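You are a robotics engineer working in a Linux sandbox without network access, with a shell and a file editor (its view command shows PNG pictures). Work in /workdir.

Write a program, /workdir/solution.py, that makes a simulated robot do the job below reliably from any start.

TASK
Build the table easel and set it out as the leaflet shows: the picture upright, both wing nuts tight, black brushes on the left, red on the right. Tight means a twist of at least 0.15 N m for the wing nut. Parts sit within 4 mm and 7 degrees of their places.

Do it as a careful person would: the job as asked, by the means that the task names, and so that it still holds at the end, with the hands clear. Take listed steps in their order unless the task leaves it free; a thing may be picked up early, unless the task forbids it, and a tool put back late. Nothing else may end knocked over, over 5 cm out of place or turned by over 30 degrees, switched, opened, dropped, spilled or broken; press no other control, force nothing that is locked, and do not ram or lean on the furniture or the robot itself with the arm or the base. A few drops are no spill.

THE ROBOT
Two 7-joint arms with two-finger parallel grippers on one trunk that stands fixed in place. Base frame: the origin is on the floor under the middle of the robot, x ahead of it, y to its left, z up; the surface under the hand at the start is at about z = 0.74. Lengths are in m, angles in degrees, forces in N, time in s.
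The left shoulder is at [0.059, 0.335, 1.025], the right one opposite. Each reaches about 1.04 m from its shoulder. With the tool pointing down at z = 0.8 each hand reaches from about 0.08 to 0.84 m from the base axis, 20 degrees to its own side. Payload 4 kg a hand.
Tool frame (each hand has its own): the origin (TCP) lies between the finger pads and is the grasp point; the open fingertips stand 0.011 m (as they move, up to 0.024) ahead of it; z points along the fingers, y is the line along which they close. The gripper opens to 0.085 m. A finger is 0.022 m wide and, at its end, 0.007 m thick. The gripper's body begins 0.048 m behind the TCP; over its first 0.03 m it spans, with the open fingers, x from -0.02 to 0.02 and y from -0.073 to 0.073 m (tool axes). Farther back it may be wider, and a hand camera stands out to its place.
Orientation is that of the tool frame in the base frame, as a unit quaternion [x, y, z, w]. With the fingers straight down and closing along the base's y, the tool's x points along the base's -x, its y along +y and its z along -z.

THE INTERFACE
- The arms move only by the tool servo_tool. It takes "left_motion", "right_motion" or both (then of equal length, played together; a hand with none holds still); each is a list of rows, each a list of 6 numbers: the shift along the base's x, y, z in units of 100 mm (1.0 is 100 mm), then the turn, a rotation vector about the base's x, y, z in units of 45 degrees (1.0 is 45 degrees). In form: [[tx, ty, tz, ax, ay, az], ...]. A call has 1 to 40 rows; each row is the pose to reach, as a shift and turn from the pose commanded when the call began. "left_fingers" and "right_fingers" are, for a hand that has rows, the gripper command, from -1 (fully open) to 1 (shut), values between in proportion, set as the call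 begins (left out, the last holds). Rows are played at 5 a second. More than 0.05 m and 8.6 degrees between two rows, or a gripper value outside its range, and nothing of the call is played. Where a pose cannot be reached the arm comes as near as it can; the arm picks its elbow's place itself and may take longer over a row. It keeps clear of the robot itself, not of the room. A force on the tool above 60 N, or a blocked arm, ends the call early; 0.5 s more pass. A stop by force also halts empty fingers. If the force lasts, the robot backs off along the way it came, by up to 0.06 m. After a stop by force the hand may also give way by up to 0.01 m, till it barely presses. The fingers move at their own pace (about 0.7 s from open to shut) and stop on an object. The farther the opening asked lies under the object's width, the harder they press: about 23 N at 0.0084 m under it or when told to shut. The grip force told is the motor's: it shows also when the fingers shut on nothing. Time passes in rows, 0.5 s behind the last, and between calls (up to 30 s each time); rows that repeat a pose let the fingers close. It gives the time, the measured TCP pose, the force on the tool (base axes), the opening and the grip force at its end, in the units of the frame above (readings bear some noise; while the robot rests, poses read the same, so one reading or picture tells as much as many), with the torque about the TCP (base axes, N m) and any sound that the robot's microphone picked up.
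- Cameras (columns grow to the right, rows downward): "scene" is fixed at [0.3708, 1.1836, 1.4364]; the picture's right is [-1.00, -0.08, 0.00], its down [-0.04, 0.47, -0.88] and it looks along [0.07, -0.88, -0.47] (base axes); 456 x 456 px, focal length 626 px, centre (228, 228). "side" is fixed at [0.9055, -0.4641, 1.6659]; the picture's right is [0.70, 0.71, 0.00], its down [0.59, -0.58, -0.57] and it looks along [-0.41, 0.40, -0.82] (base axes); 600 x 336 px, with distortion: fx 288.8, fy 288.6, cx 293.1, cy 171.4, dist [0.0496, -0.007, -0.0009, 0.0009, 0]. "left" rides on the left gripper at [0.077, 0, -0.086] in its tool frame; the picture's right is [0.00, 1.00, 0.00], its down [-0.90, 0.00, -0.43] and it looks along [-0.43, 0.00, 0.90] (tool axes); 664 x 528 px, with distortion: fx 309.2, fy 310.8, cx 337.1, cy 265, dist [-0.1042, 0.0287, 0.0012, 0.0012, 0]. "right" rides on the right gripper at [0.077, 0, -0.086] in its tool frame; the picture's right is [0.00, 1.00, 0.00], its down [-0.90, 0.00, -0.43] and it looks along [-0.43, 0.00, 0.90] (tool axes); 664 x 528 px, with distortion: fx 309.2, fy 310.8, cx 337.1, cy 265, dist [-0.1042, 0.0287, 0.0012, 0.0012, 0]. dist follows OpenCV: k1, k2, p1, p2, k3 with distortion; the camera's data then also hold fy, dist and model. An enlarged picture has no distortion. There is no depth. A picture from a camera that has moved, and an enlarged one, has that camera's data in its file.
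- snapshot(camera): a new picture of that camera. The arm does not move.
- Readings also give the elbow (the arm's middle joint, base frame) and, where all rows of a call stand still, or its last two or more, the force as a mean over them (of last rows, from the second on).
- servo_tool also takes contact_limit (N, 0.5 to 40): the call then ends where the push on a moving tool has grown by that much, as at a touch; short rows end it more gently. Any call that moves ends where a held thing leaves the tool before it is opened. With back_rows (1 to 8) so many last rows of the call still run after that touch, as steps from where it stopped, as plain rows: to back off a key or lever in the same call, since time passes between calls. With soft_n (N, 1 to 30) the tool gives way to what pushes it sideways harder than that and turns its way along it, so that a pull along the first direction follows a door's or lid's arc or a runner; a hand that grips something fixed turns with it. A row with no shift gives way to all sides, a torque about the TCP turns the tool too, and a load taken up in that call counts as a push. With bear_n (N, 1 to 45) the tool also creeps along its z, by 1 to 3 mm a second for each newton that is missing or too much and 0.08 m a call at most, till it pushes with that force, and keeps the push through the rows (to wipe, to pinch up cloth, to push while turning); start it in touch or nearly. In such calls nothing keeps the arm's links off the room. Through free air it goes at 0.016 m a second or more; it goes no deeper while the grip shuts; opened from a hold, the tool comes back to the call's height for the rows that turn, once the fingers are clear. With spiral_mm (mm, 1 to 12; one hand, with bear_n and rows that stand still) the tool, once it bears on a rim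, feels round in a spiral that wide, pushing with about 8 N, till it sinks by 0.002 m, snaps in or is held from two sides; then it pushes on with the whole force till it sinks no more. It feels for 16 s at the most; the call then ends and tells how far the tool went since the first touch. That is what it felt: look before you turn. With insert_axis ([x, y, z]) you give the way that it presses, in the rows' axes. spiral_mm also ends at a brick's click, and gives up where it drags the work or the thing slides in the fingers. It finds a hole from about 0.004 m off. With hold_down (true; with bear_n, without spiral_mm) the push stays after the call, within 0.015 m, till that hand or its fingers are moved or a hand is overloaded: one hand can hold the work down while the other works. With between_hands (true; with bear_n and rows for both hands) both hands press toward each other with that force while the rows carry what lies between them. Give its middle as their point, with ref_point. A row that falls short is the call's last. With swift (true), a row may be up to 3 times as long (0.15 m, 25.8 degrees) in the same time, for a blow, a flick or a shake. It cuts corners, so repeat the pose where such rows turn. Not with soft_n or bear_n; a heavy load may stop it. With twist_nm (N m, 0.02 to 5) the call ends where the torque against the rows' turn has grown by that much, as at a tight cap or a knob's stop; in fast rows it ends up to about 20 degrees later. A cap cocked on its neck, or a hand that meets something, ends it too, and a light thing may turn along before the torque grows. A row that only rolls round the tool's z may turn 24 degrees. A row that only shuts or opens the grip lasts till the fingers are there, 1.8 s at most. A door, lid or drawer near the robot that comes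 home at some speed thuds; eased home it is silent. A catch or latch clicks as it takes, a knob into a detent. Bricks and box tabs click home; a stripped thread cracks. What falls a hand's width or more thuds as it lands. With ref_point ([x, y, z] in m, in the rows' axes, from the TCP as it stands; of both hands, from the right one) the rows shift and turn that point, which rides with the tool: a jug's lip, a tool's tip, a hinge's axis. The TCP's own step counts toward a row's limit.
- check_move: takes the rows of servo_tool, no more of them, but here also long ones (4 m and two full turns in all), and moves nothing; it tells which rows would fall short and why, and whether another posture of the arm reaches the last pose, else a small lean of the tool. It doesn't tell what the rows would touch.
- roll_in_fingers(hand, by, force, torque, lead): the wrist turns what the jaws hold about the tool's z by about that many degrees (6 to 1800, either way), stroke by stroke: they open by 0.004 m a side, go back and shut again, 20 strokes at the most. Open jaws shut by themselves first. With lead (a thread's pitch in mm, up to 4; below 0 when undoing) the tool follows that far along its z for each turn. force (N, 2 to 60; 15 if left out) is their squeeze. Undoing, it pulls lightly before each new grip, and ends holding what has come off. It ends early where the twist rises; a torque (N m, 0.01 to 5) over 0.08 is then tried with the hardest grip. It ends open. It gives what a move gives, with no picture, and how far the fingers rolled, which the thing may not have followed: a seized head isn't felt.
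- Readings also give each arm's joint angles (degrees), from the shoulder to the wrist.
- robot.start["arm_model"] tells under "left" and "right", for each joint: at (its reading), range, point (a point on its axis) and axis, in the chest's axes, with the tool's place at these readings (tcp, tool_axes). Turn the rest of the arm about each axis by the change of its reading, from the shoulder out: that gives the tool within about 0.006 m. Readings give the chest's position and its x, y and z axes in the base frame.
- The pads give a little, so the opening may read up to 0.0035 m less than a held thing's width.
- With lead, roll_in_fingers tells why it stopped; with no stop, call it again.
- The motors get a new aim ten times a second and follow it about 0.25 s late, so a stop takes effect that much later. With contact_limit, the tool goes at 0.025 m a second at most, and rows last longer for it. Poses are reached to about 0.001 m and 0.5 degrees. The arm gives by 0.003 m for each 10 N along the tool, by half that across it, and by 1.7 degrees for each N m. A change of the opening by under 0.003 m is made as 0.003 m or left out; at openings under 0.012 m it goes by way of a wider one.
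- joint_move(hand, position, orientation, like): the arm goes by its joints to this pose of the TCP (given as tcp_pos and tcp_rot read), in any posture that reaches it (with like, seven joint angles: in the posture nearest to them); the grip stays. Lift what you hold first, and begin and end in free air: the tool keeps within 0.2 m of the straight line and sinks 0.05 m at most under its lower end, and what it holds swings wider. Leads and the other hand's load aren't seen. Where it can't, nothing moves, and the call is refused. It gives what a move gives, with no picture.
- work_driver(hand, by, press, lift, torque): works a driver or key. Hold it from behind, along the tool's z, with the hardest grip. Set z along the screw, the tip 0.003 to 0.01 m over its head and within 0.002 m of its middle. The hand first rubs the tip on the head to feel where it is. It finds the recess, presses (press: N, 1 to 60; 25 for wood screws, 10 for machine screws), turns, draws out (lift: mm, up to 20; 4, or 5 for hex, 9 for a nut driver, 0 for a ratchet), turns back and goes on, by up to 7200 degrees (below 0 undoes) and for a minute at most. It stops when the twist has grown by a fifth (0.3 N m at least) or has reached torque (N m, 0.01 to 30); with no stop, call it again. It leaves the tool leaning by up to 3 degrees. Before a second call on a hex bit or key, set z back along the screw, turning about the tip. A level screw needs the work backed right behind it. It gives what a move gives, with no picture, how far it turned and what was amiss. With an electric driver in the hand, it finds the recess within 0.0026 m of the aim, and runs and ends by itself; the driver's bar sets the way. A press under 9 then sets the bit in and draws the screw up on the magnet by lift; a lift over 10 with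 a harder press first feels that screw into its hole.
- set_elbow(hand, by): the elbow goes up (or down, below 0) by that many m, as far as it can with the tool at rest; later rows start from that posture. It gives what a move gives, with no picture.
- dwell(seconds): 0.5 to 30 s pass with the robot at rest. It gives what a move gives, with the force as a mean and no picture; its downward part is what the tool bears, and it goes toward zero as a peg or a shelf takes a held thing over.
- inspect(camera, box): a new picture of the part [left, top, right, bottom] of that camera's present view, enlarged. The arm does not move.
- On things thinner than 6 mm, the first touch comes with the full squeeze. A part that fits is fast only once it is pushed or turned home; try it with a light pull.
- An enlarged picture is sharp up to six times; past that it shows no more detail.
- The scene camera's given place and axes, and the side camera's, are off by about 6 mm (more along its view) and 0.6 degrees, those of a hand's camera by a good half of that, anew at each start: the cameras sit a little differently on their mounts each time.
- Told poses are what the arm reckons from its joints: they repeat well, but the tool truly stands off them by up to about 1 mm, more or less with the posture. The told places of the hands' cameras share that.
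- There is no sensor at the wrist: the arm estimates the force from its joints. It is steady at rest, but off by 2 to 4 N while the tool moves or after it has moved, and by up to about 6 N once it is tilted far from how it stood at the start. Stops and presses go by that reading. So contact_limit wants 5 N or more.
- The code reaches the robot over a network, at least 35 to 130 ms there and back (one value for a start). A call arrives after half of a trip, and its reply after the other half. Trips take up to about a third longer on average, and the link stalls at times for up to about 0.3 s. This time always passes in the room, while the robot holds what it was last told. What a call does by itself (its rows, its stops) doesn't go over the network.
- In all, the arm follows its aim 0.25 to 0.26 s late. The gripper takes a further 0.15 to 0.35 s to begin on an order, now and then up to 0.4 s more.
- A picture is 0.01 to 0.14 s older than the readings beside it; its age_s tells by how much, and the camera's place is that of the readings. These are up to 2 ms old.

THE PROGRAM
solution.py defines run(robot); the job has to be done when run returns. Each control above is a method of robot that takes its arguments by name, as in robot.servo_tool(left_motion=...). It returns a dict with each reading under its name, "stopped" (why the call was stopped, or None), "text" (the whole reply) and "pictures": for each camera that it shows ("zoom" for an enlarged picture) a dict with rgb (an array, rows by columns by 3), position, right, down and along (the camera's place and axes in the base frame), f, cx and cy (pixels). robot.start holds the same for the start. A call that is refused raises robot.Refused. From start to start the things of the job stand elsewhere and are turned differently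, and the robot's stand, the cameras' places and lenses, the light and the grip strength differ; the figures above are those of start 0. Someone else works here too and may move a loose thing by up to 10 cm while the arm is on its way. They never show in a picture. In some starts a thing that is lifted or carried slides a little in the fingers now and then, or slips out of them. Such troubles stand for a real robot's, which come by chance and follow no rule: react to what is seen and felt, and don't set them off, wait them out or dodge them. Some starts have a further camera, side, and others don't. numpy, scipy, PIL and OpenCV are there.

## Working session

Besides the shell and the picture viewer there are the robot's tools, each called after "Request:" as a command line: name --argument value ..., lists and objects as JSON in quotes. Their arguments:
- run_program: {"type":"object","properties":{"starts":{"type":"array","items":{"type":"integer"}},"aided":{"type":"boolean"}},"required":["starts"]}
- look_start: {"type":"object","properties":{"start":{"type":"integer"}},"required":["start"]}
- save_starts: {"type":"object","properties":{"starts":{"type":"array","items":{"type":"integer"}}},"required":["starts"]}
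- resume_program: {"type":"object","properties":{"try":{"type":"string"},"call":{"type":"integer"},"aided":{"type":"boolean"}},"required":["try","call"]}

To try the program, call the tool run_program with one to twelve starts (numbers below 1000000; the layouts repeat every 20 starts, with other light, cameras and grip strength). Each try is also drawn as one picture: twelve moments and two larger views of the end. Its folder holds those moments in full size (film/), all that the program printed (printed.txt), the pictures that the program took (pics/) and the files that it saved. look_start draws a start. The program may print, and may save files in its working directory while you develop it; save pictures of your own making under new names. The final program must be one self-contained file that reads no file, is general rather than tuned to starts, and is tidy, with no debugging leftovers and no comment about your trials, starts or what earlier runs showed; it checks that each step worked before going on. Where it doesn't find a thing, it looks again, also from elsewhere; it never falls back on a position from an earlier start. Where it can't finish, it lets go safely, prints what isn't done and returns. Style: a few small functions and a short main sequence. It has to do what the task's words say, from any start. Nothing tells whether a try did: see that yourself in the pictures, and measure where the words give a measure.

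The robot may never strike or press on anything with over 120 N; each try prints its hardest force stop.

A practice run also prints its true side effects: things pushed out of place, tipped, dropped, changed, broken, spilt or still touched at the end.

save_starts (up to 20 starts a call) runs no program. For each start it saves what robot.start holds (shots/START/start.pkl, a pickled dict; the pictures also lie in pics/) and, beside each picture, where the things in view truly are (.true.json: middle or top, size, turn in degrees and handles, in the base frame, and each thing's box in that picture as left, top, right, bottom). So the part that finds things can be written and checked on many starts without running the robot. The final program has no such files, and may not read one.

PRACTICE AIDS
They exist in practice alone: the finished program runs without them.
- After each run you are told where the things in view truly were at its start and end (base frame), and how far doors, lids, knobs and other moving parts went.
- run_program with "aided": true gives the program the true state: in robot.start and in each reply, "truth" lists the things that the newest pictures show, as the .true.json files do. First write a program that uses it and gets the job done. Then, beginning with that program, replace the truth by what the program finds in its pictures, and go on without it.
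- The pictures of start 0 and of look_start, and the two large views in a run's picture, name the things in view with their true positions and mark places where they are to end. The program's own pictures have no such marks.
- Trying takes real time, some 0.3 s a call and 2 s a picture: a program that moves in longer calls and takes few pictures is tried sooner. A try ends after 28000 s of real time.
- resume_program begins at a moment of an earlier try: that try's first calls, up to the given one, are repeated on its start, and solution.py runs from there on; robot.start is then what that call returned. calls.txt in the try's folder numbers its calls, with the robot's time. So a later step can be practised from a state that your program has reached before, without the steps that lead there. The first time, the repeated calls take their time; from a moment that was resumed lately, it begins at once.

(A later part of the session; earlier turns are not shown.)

```bash
cd /workdir && ls dev && wc -l dev/[a-z]_*.py && cat dev/e_hand.py dev/f_survey.py
```

```text
a_geometry.py
b_view.py
build.sh
c_kin.py
d_parts.py
devtail.py
dim_base.py
dim_left.py
dim_right.py
e_hand.py
f_survey.py
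fake.py
g_grips.py
grip.pkl
h_seeing.py
i_handling.py
j_nuts.py
k_job.py
kin.py
lib0.py
log.sh
m1.py
main.py
main_full.py
mont.py
mounts0.pkl
offsim.py
plantest.py
show.py
sub.py
survey0.pkl
tools.py
x1.py
x2.py
x3.py
   243 dev/a_geometry.py
   209 dev/b_view.py
   112 dev/c_kin.py
   188 dev/d_parts.py
   354 dev/e_hand.py
   241 dev/f_survey.py
   256 dev/g_grips.py
   133 dev/h_seeing.py
   269 dev/i_handling.py
   136 dev/j_nuts.py
   129 dev/k_job.py
  2270 total


# ----------------------------------------------------------------------------------------------
# The hands and what stands around them
# ----------------------------------------------------------------------------------------------
ROOM = 0.018        # the least gap to things on a way through the air
SLIDE = 0.015       # and that much more under a load, which may slide in the fingers


class Trouble(Exception):
    """A step did not work."""


class Lost(Trouble):
    """A part is not where it was thought to be."""

    def __init__(self, part):
        super().__init__(f'the {part.kind} is not where it was')
        self.part = part


class Part:
    def __init__(self, kind, pose):
        self.kind, self.pose, self.shape = kind, pose, SHAPES[kind]
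        self.seat = None        # once it is built in, its place in the base's frame
        self.fast = False       # whether it has been checked there
        self.lay = pose         # where it was last at rest
        self.colour = None
        self.failed = []        # grips that did not work on it

    @property
    def middle(self):
        corners = corners_of(self.shape.boxes)
        return carry(self.pose, (corners.min(axis=0) + corners.max(axis=0)) / 2)

    @property
    def boxes(self):
        return self.pose @ self.shape.boxes


class Bench:
    """All that is known of the table."""

    def __init__(self, robot):
        self.parts, self.lost = [], []
        self.strays = np.zeros((0, 6))      # points in the scans, with their colours, that no part accounts for
        self.clutter = NO_BOXES
        self.table = Shape().solid((0, -1000, 640), (1300, 1000, 740)).boxes
        self.hands = {side: Hand(robot, side, self) for side in SIDES}

    def all(self, kind):
        return [part for part in self.parts if part.kind == kind]

    @property
    def base(self):
        return self.all('base')[0]

    def seated(self, seat):
        return next((part for part in self.parts if np.array_equal(part.seat, seat)), None)

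    @property
    def built(self):
        """The base, the uprights on it, and then the other parts that are in their seats."""
        seated = [part for part in self.parts if part.seat is not None]
        return [self.base] + sorted(seated, key=lambda part: part.kind != 'upright')

    def screens(self, *but):
        """The boxes of the parts, which may hide things from a camera."""
        return np.concatenate([NO_BOXES] + [part.boxes for part in self.parts if part not in but])

    def things(self, *but):
        return np.concatenate([self.screens(*but), self.table, self.clutter])

    def obstacles(self, hand):
        return np.concatenate([self.things(hand.load), hand.other.boxes()])

    def floor(self, points, *but):
        """The height of whatever would bear a thing laid down at each of the points."""
        heights = np.full(len(points), TABLE)
        for box in self.screens(*but):
            top = box[2, 3] + np.abs(box[2, :3]).max()
            if top < TABLE + 0.065:
                heights[(distance_to([box], np.c_[points[:, :2], np.full(len(points), box[2, 3])]) < MM) & (heights < top)] = top
        return heights

    def distances(self, points):
        """How far each point lies from the nearest part, the trays' bare floors aside."""
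        return distance_to([box for part in self.parts for box in part.boxes[part.kind in PACKED:]], points[:, :3])

    def note(self, points):
        """Keeps the points that no part accounts for, and makes columns to keep clear of where they crowd."""
        distances = self.distances(points)
        self.strays, points = points[distances > 0.005], points[distances > 0.025]
        if self.parts:
            points = points[distance_to([self.base.boxes[0] @ np.diag([1, 1, 30, 1])], points[:, :3]) > 0.01]
        voxels, counts = np.unique(np.floor((points[:, :3] - TABLE * Z) / 0.015), axis=0, return_counts=True)
        heights = {(x, y): z for x, y, z in voxels[counts > 30] if z > 0}
        self.clutter = np.array([at(15 * x + 7.5, 15 * y + 7.5, TABLE / MM) @ np.diag([0.0075, 0.0075, 0.015 * (z + 1), 1])
                                 for (x, y), z in heights.items()]).reshape(-1, 4, 4)

    def tops(self, *but):
        """Points on the things that are tall enough to be in a forearm's way."""
        corners = corners_of(self.things(*but))
        return np.unique(np.round(corners[corners[:, 2] > TABLE + 0.15] / 0.03), axis=0) * 0.03


class Hand:
    """One arm with its gripper and camera. pose is where the tool is meant to be, felt where it reads."""

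    def __init__(self, robot, side, bench):
        self.robot, self.side, self.bench = robot, side, bench
        self.chain = Chain(robot.start, side)
        self.mount, self.bias = np.zeros(6), np.eye(4)
        self.lens = View(robot.start['pictures'][side], self.mount)
        self.load = None                        # the part in the fingers
        self.hold = self.taken = None           # its pose in the tool's frame: now, and as it was taken
        self.width = 0.0                        # the opening as it was taken
        self.misses = 0                         # how often it has failed to put its load in
        self.read(robot.start)
        self.pose = self.felt

    @property
    def other(self):
        return self.bench.hands['left' if self.side == 'right' else 'right']

    @property
    def felt(self):
        return self.told @ self.bias

    def boxes(self):
        """The gripper in the base frame."""
        return self.felt @ gripper_boxes(round(self.opening, 3))

    def read(self, reply):
        self.told = shift(*reply[self.side + '_tcp_pos'])
        self.told[:3, :3] = Rotation.from_quat(reply[self.side + '_tcp_rot']).as_matrix()
        self.joints = np.array(reply[self.side + '_joint angles'], float)
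        self.force = np.array(reply[self.side + '_ft_force'], float)
        self.torque = np.array(reply[self.side + '_ft_torque'], float)
        self.opening = reply[self.side + '_opening']
        if self.load:
            self.load.pose = self.felt @ self.hold
            if self.opening < self.width - 3.5 * MM or 'left the tool' in (reply['stopped'] or ''):
                part, self.load, self.pose = self.load, None, self.felt
                raise Lost(part)

    def pick_up(self, part, hold):
        self.load, self.hold, self.taken, self.width, self.misses = part, hold, hold, self.opening, 0

    @property
    def grip(self):
        """The grip that the hand has on its load."""
        return types.SimpleNamespace(pose=inv(self.hold), width=self.width, open=self.width + 9 * MM, blind=False)

    def let_go(self):
        self.load = None
        self.fingers(self.width + 9 * MM)

    def back_off(self, distance):
        """Draws the fingers back along themselves."""
        start = self.felt if apart(self.pose, self.felt)[0] > 3 * MM else self.pose
        self.follow(line(start, start @ shift(z=-0.015), 0.005) + line(start @ shift(z=-0.015), start @ shift(z=-distance), 0.015))
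        self.pose = self.felt

    def follow(self, poses, **options):
        """Plays one row for each pose. Gives the reason if it was stopped."""
        for first in range(0, len(poses), 40):
            some = poses[first:first + 40]
            rows = [[*(place_of(pose) - place_of(self.pose)) * 10, *turn_of(pose @ inv(self.pose)) / 45] for pose in some]
            reply = self.robot.servo_tool(**{self.side + '_motion': np.round(rows, 6).tolist()}, **options)
            self.read(reply)
            astray = reply['stopped'] or 'bear_n' in options or 'soft_n' in options
            self.pose = self.felt if astray else some[-1]
            if reply['stopped']:
                return reply['stopped']
        return None

    def go(self, *poses, step=0.025, **options):
        return self.follow(path_through([self.pose, *poses], step)[1:] + [poses[-1]], **options)

    def fingers(self, opening):
        command = float(np.clip(1 - 2 * opening / FULL_OPENING, -1, 1))
        self.follow([self.pose], **{self.side + '_fingers': command})

    def look(self, points=None):
        """A new picture from this hand's camera, enlarged about the points if they fill little of it."""
        box = None
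        if points is not None:
            self.lens.told = self.felt @ CAMERA
            pixels = self.lens.project(points)
            middle, half = (pixels.max(axis=0) + pixels.min(axis=0)) / 2, np.ptp(pixels, axis=0) / 2 + 12
            half = np.array(self.lens.size) / 2 * max(0.2, *(2 * half / self.lens.size))
            if half[0] < 0.4 * self.lens.size[0]:
                middle = np.clip(middle, half, self.lens.size - half)
                box = [int(value) for value in (*middle - half, *middle + half)]
        if box:
            picture = self.robot.inspect(camera=self.side, box=box)['pictures']['zoom']
        else:
            picture = self.robot.snapshot(camera=self.side)['pictures'][self.side]
        view = View(picture, self.mount)
        self.bias = inv(self.told) @ view.told @ inv(CAMERA)
        self.settle()
        view.screens = np.concatenate([self.boxes()[:11], self.other.boxes()])
        if self.load:
            self.load.pose = self.felt @ self.hold
        return view

    def settle(self):
        """With the tool in free air, brings the pose that it is meant to have nearer to the one that it has."""
        distance, angle = apart(self.pose, self.felt)
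        self.pose = self.felt if distance > 2 * MM or angle > 0.8 else line(self.pose, self.felt, distance / 3.5 + 1e-9)[0]

    def travel(self, goal, then=(), short=False):
        """Takes the tool to the goal by a clear way, in a posture that lets it go on through the poses in then.

        With short it stays in free air, before the last straight piece."""
        for ahead in (None, 0.42, 0.55):
            if ahead:
                self.rise_to(ahead, 0.25 * SIDES[self.side], 1.12)
            route = self.best_route(goal, then)
            if route:
                return self.drive(*route[:2], route[2][:1] if short else route[2])
        raise Trouble('there is no clear way for the arm')

    def drive(self, leave, posture, arrive):
        """Servoes through some poses, swings to the posture if there is one, and servoes through the others."""
        if posture is None:
            stop = self.follow(leave + arrive + arrive[-1:])
        else:
            stop = self.follow(leave) or self.swing(posture) or self.go(arrive[0]) or self.follow(arrive[1:] + arrive[-1:])
        if stop or apart(self.felt, arrive[-1])[0] > 6 * MM:
            self.pose = self.felt
            trace('short', arrive[-1], self.felt, self.joints, posture)
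            raise Trouble(stop or 'the arm fell short')
        self.settle()

    def best_route(self, goal, then=()):
        """The first route that is about as good as can be, else the best of them, else None."""
        self.mind_surroundings()
        wanted = self.chain.postures_for([goal, *then], self.joints)
        if not wanted:
            raise Trouble('the arm cannot reach there')
        best = np.inf, None
        for cost, route in itertools.islice(self.routes(goal, then, wanted), 60):
            best = min(best, (cost, route), key=lambda option: option[0])
            if best[0] < wanted[0][0] + 0.6:
                break
        return best[1]

    def routes(self, goal, then, wanted):
        """Clear routes to the goal with their costs, the shortest first."""
        chain, gap = self.chain, self.gap_finder(SLIDE)
        limit = max(BEARABLE, chain.strain(self.joints[None])[0] + 1)
        onward = path_through([goal, *then], 0.1, 20)
        outs = [(out, *chain.track(self.joints, line(self.pose, out, 0.03), limit)) for out in self.ways_out(self.pose)]
        pairs = itertools.product([out[:2] for out in outs if np.isfinite(out[2][0])], self.ways_out(goal))
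        for (out, start), back in sorted(pairs, key=lambda pair: length_of([self.pose, pair[0][0], pair[1], goal])):
            leave = [] if out is self.pose else line(self.pose, out, 0.02) + [out]
            arrive = [back] if back is goal else [back] + line(back, goal, 0.02)
            if all(gap(pose) > ROOM for pose in line(out, back, 0.015, 4)):
                end, strain = chain.track(start, line(out, back, 0.04) + arrive, limit)
                cost = 0.02 * strain[0] + chain.track(end, onward)[1][0]
                yield cost, (leave + line(out, back, 0.04), None, arrive)
            for cost, posture in wanted:
                end, strain = chain.track(posture, line(goal, back, 0.03))
                postures = np.linspace(start[0], end[0], int(np.abs(end - start).max() / 2) + 2)
                if max(strain[0], *chain.strain(postures)) < limit and all(gap(pose) > ROOM for pose in chain.forward(postures)[0]):
                    yield cost + 0.02 * strain[0] + 0.3, (leave, end[0], arrive)

    def mind_surroundings(self):
        self.chain.avoid = np.concatenate([self.other.chain.column, self.other.chain.limbs(self.other.joints)[0]])
        self.chain.tops = self.bench.tops(self.load)

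    def gap_finder(self, slid=0.0):
        """A function that tells how near to things the gripper and its load, if it slid down, come with the tool at a pose."""
        gripper, obstacles = gripper_boxes(round(self.opening, 3)), self.bench.obstacles(self)
        load = self.hold @ self.load.shape.boxes if self.load else NO_BOXES
        return lambda pose: clearance(np.concatenate([pose @ gripper, pose @ load, moved(pose, -slid * Z) @ load]), obstacles, ROOM + MM)

    def ways_out(self, pose):
        """Poses in free air that the tool gets to in a straight line without coming nearer to anything."""
        gap, air = self.gap_finder(), self.gap_finder(SLIDE)
        least, found = min(gap(pose) - 1.5 * MM, 0.011), [pose] * bool(air(pose) > ROOM)
        for way in unit([Z, Z - X, Z - 0.2 * X, Z - pose[:3, 2], -pose[:3, 2], Z + 0.3 * Y, Z - 0.3 * Y]):
            for step in range(1, 27):
                out = moved(pose, 0.01 * step * way)
                if gap(out) < least:
                    break
                if step in (4, 8, 15, 26) and air(out) > ROOM and all(apart(out, other)[0] > 0.035 for other in found):
                    found.append(out)
        return found

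    def swing(self, posture):
< truncated lines 342-367 >
...'there is no room for the hand')

    @property
    def yaw(self):
        return yaw_of(self.pose @ ry(180))

    def go_and_look(self, target, distance, yaws=None, leans=(10, 25, -10, 40), points=None, unlike=None):
        """A view of the target from about that distance, the wrist leant toward the shoulder, unlike another view."""
        yaws = self.yaw + np.array([0, 35, -35, 80, -80, 180]) if yaws is None else yaws
        axis = unit(np.cross(Z, self.chain.points[1] - target))
        eye = place_of(CAMERA) + distance * unit((-0.26, 0, 0.97))
        goals = [shift(*target) @ turn(axis * lean) @ pointing(yaw, 0) @ shift(*-eye) for lean in leans for yaw in yaws]
        things = self.bench.screens()
        eyes = [place_of(goal @ CAMERA) for goal in goals]
        self.travel_to_easiest([goal for goal, eye in zip(goals, eyes)
                                if not (unlike and np.linalg.norm(eye - place_of(unlike.pose)) < 0.35 * distance)],
                               lambda goal: hidden(place_of(goal @ CAMERA), around(shift(*target + 0.015 * Z), 0.012), things).mean())
        return self.look(points)

    def scan(self):
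        """Three views, each a small step from the first."""
        camera, views = self.pose @ CAMERA, [self.look()]
        for step in (shift(x=0.04), shift(y=0.04)):
            self.travel(camera @ step @ inv(CAMERA))
            views.append(self.look())
        return views

    def rise_to(self, x, y, z):
        """Goes to that place, pointing down."""
        self.travel_to_easiest([shift(x, y, z) @ pointing(self.yaw + more, 0) for more in (0, 25, -25, 60, -60)])

    def park(self):
        """Takes the hand out of the other's way."""
        place = np.array([0.38, 0.45 * SIDES[self.side], 1.1])
        if np.linalg.norm(place_of(self.pose) - place) > 0.03:
            self.rise_to(*place)


# ----------------------------------------------------------------------------------------------
# Finding things
# ----------------------------------------------------------------------------------------------
SURE = 0.64         # the least support with which a part counts as seen
CELL = 0.002
CELLS = np.stack(np.meshgrid(np.arange(0.1, 1.05, CELL), np.arange(-0.8, 0.8, CELL), [0.0], indexing='ij'), -1)[:, :, 0]


def top_view(view, height):
    """The view's colours at the cells of a level plane, the table's grey as 1, and which cells it shows."""
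    points = CELLS + height * Z
    pixels = view.project(points)
    colours = view.sample(view.rgb, pixels).astype(np.float32) + 4
    shown = view.inside(pixels) & ~hidden_cells(view, height, view.screens)
    return colours / view.grey, shown


def hidden_cells(view, height, boxes):
    """The cells of a level plane that the boxes hide from the view."""
    eye, mask = place_of(view.pose), np.zeros(CELLS.shape[:2], np.uint8)
    for corners in corners_of(boxes).reshape(-1, 8, 3):
        if height < corners[:, 2].max() and corners[:, 2].min() < eye[2]:
            cast = eye + (corners - eye) * (eye[2] - height) / np.clip(eye[2] - corners[:, 2:], 0.005, eye[2] - height)
            cv2.fillConvexPoly(mask, cv2.convexHull(np.round((cast - CELLS[0, 0])[:, 1::-1] / CELL).astype(np.int32)), 1)
    return mask > 0


def is_wood(colours):
    return colours[..., 0] > 1.28 * colours[..., 2]


def is_felt(colours):
    return (colours[..., 1] > 1.05 * colours[..., 0]) & (colours[..., 1] > 0.95 * colours[..., 2]) & (colours[..., 0] < 0.6)


def vote(views, height, test):
    """For each cell, the share of the views that show it which find the test true."""
    tops = [top_view(view, height) for view in views]
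    return sum(shown & test(colours) for colours, shown in tops) / np.maximum(1, sum(shown for _, shown in tops))


def rectangles(votes, size, band, yaws, count):
    """Where rectangles lie that have the votes in a band inside their outline and none outside, the best first."""
    offsets = np.stack(np.meshgrid(*[np.arange(-110, 111) * CELL] * 2, [0.0], indexing='ij'), -1)[:, :, 0]
    scores = []
    for yaw in yaws:
        over = (np.abs(carry(rz(-yaw), offsets))[..., :2] - np.array(size) / 2).max(axis=2)
        inner, border = (over < 0) & (over > -band), (over >= 0) & (over < 0.014)
        kernel = inner / inner.sum() - border / border.sum()
        scores.append(cv2.filter2D(np.float32(votes), -1, kernel, borderType=cv2.BORDER_CONSTANT))
    best, turns, found = np.max(scores, axis=0), np.argmax(scores, axis=0), []
    while len(found) < count and best.max() > 0.02:
        cell = np.unravel_index(best.argmax(), best.shape)
        found.append(shift(*CELLS[cell] + TABLE * Z) @ rz(yaws[turns[cell]]))
        trace('  rectangle', found[-1], best.max())
        best[np.linalg.norm(CELLS - CELLS[cell], axis=2) < max(0.025, 0.4 * max(size))] = 0
    return found


def locate(views, shape, guess, reach, turning, screens=NO_BOXES):
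    """A shape that lies flat within reach mm and turning degrees of the guess: its pose and the views' support."""
    step = max(1.0, reach / 8)
    pose, _ = search(views, shape, guess, grid((reach, step), (reach, step), None, None, None, (turning, step * 0.6)), step, screens)
    return refine(views, shape, pose, (step * 2, step * 2, 0.3, 0.05, 0.05, step), (step + 1, 2, 1, 0.7), screens)


def find_base(bench, views):
    """The base is the wooden rectangle that has its edges."""
    guesses = rectangles(vote(views, 0.76, is_wood), (0.2, 0.3), 0.1, range(-40, 41, 2), 3)
    changes = grid((21, 3), (21, 3), None, None, None, (4, 2))
    fits = [search([view], SHAPES['base'], guess, changes, 3) for guess in guesses for view in views]
    if not fits:
        raise Trouble('the base was not found')
    trace('bases', np.array([fit[1] for fit in fits]))
    bench.parts.append(Part('base', max(fits, key=lambda fit: fit[1])[0]))


def calibrate(hand):
    """Finds how the hand's camera sits on its mount, from its fingers and from views of the base all round."""
    base, views, places = hand.bench.base, [], []
    first, way = hand.yaw, np.sign(hand.joints[6])
    for yaw, distance, leans in ((140, 0.32, (10, 25, -5)), (80, 0.26, (30, 15, 0)), (20, 0.3, (15, 30, 0))):
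        views.append(hand.go_and_look(carry(base.pose, (0, 0, 0.03)), distance, first + way * (yaw + np.array([0, 25])), leans))
        pose, _ = search(views[-1:], base.shape, base.pose, grid((22, 2), (22, 2), (8, 8), None, None, (3, 1.5)), 2)
        places.append(place_of(refine(views[-1:], base.shape, pose, (4, 4, 8, 0.3, 0.3, 2), (4, 3, 2, 1))[0]))
    terms = np.concatenate([np.c_[np.eye(3)[:, :2], -view.pose[:3, :3]] for view in views])
    solution = np.linalg.lstsq(terms, np.concatenate(places - base.pose[2, 3] * Z), rcond=None)[0]
    hand.mount[:3] += solution[2:] / MM
    guess = shift(*solution[:2], base.pose[2, 3]) @ rz(yaw_of(pose))
    base.pose, support = refine(views, base.shape, guess, (3, 3, 0.3, 0.02, 0.02, 2), (3, 2, 1.5, 1, 0.7),
                                fingers=pad_shape(hand.opening))
    trace('calibrate', hand.side, hand.mount, base.pose, support)
    if support < 0.5:
        raise Trouble('the base does not look as it should')
    return views


def find_tray(bench, hand, kind, middle, views):
    """The tray on that hand's side of the base, and the parts packed in it."""
    beside = (CELLS[..., 1] - bench.base.pose[1, 3]) * SIDES[hand.side] > 0.2
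    for guess in rectangles(vote(views, 0.748, is_felt) * beside, (0.26, 0.22), 0.02, range(-40, 41, 2), 2):
        view = hand.go_and_look(place_of(guess), 0.42)
        pose, _ = search([view], SHAPES[kind], guess @ at(-middle), grid((78, 3), (15, 3), None, None, None, (4, 2)), 2.5)
        packed = np.concatenate([pose @ place @ SHAPES[name].boxes for name, place in PACKED[kind]])
        pose, support = locate([view], SHAPES[kind], pose, 6, 2, packed)
        trace(kind, pose, support)
        if support > 0.5:
            bench.parts += [Part(kind, pose)] + [Part(name, pose @ place) for name, place in PACKED[kind]]
            return view
    raise Trouble(f'the {kind} was not found')


def points_of(scans):
    """The points that the scans show on and above the table."""
    points = np.concatenate([stereo(views[0], other) for views in scans for other in views[1:]])
    return points[((points[:, :3] > (0.14, -0.8, TABLE - 0.012)) & (points[:, :3] < (1.05, 0.8, 1.05))).all(axis=1)]


def chroma_match(kind, colours):
    """From 0 to 1, how well each colour suits the kind of part."""
    if kind not in CHROMAS:
        return np.ones(len(colours))
    return np.exp(-0.5 * ((-np.diff(np.log(colours)) - CHROMAS[kind]) ** 2).sum(axis=1) / 0.13 ** 2)


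def leads(bench, kind, points, near, count):
    """Places where points of the part's colour make a patch of about its size, with nothing tall on it."""
    def tally(weights):
        cells = [np.append(values, values[-1] + CELL) - CELL / 2 for values in (CELLS[:, 0, 0], CELLS[0, :, 1])]
        return np.histogram2d(points[:, 0], points[:, 1], cells, weights=weights)[0]
    low = points[:, 2] < TABLE + 0.075
    weights = low * np.clip(bench.distances(points) / 0.012 - 0.25, 0, 1) ** 2 * (0.06 + chroma_match(kind, points[:, 3:]))
    votes = np.minimum(cv2.GaussianBlur(tally(weights), (0, 0), 1.5), 1)
    votes /= 1 + 3 * cv2.blur(tally(~low * 1.0), (35, 35)) + (np.linalg.norm((CELLS - near)[..., :2], axis=2) / 0.5) ** 2
    width, length = FOOTPRINTS[kind]
    return rectangles(votes, np.array([width + 8, length + 8]) * MM, 0.02, range(0, 180, 6 if length > 100 else 45), count)


def bedded(bench, frame, length):
    """The frame raised and sloped so that a thing of that length along its y lies on whatever is there."""
    steps = np.linspace(-0.5, 0.5, 30) * length * MM
    heights = bench.floor(carry(frame, np.outer(steps, Y))) - frame[2, 3]
    slopes = (heights[15:, None] - heights[:15]) / (steps[15:, None] - steps[:15])
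    middles = heights[:15] - slopes * steps[:15]
    return frame @ shift(z=middles.max()) @ rx(np.degrees(np.arctan(slopes.flat[middles.argmax()])))


def recognise(bench, kind, lead, views):
    """The pose in which the part, lying in any way about the lead, suits the views best, and their support."""
    shape, screens, length = SHAPES[kind], bench.screens(), FOOTPRINTS[kind][1]
    if length > 100:
        frames = [bedded(bench, lead, length) @ rz(yaw) for yaw in (0, 180)]
        changes, blur = grid((14, 2), (34, 2), None, None, None, (8, 2)), 2.0
    else:
        floors = np.unique(np.round(bench.floor(around(lead, 0.012)), 3))
        frames = [moved(lead, (floor - TABLE) * Z) @ rz(yaw) for floor in floors for yaw in range(0, 360, 15)]
        changes, blur = grid((13.5, 1.5), (13.5, 1.5)), 1.3
    guesses = [(*search(views[:1], shape, frame @ rest, inv(rest) @ changes @ rest, blur, screens), index)
               for index, rest in enumerate(RESTS[kind]) for frame in frames]
    guesses = [guess for index in range(len(RESTS[kind]))
               for guess in sorted(guesses, key=lambda guess: -guess[1] * (guess[2] == index))[:3]]
    spread = np.repeat((3, min(10, 400 / length)), 3)
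    fits = [refine(views, shape, guess[0], spread, (4, 3, 2, 1.5, 1, 0.7), screens) for guess in guesses]
    pose, support = max(fits, key=lambda fit: fit[1])
    pixels = [view.project(carry(pose, view.contour(shape, pose, screens)[0])) for view in views]
    colour = max(chroma_match(kind, (view.sample(view.rgb, 0.85 * some + 0.15 * some.mean(axis=0)) + 4.0) / view.grey).mean()
                 for view, some in zip(views, pixels)) if min(map(len, pixels)) else 0
    trace('recognise', kind, lead, pose, support, colour, np.array([fit[1] for fit in fits]))
    return pose, support * (colour > 0.08)


def nearest_hand(bench, place):
    hand = bench.hands['left' if place[1] > 0 else 'right']
    hand.other.park()
    hand.fingers(FULL_OPENING)
    return hand


def examine(bench, kind, lead):
    """Looks closely at a lead from two sides. Gives the pose of the part if it lies there."""
    hand, radius = nearest_hand(bench, place_of(lead)), FOOTPRINTS[kind][1] * MM / 2 + 0.02
    views = [hand.go_and_look(place_of(lead), 0.27 + radius / 2, points=around(lead, radius))]
    views.append(hand.go_and_look(place_of(lead), 0.27 + radius / 2, points=around(lead, radius), unlike=views[0]))
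    pose, support = recognise(bench, kind, lead, views)
    return pose if support > SURE else None


def find(bench, kind, near, points=None):
    """Finds a part that the bench does not know of: among the points, else in new scans ever farther from near."""
    places = [np.array([x, y, TABLE]) for x in (0.35, 0.55, 0.75) for y in (-0.5, -0.2, 0.1, 0.4)]
    places = [near] + sorted(places, key=lambda place: np.linalg.norm(place - near))
    seen = []
    for place in [None] * (points is not None) + places:
        try:
            if place is not None:
                hand = nearest_hand(bench, place)
                hand.go_and_look(place, 0.4)
                points = points_of([hand.scan()])
            for lead in leads(bench, kind, points, near, 4):
                if sum(apart(lead, other)[0] < 0.015 for other in seen) < 2:
                    seen.append(lead)
                    pose = examine(bench, kind, lead)
                    if pose is not None:
                        return pose
        except Trouble as trouble:
            trace('find', trouble)
    raise Trouble(f'the {kind} was not found')


def survey(bench):
    """Finds all the parts, and whatever else stands about."""
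    scans = []
    for side, hand in bench.hands.items():
        hand.other.park()
        for ahead, tilt in ((0.35, 0), (0.57, 12)):
            hand.travel_to_easiest([shift(ahead, 0.24 * SIDES[side], 1.15) @ pointing(yaw, tilt) for yaw in (0, -15, 15)])
            scans.append(hand.scan())
    bench.note(points_of(scans))
    views = [views[0] for views in scans]
    find_base(bench, views)
    for side, kind, middle in (('left', 'wood tray', -35), ('right', 'small tray', -23)):
        bench.hands[side].other.park()
        views += calibrate(bench.hands[side])
        views.append(find_tray(bench, bench.hands[side], kind, middle, views))
        check_packed(bench, kind, views[-1])
    bench.note(points_of(scans))


def check_packed(bench, kind, view):
    """Keeps those of a tray's parts that the view shows in their places."""
    for part in bench.parts[-len(PACKED[kind]):]:
        pose, support = refine([view], part.shape, part.pose, (2, 2, 0.4, 0.4, 0.4, 1.5), screens=bench.screens(part))
        trace('packed', part.kind, inv(part.pose) @ pose, support)
        if part.kind == 'brush':
            colour = np.median(view.sample(view.rgb, view.project(carry(part.pose, np.outer(np.arange(50, 105, 5) * MM, Z)))), axis=0)
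            part.colour = 'red' if colour[0] > 1.4 * colour[1] + 10 else 'black'
            trace(part.colour, colour)
        if support < 0.4:
            bench.parts.remove(part)
```

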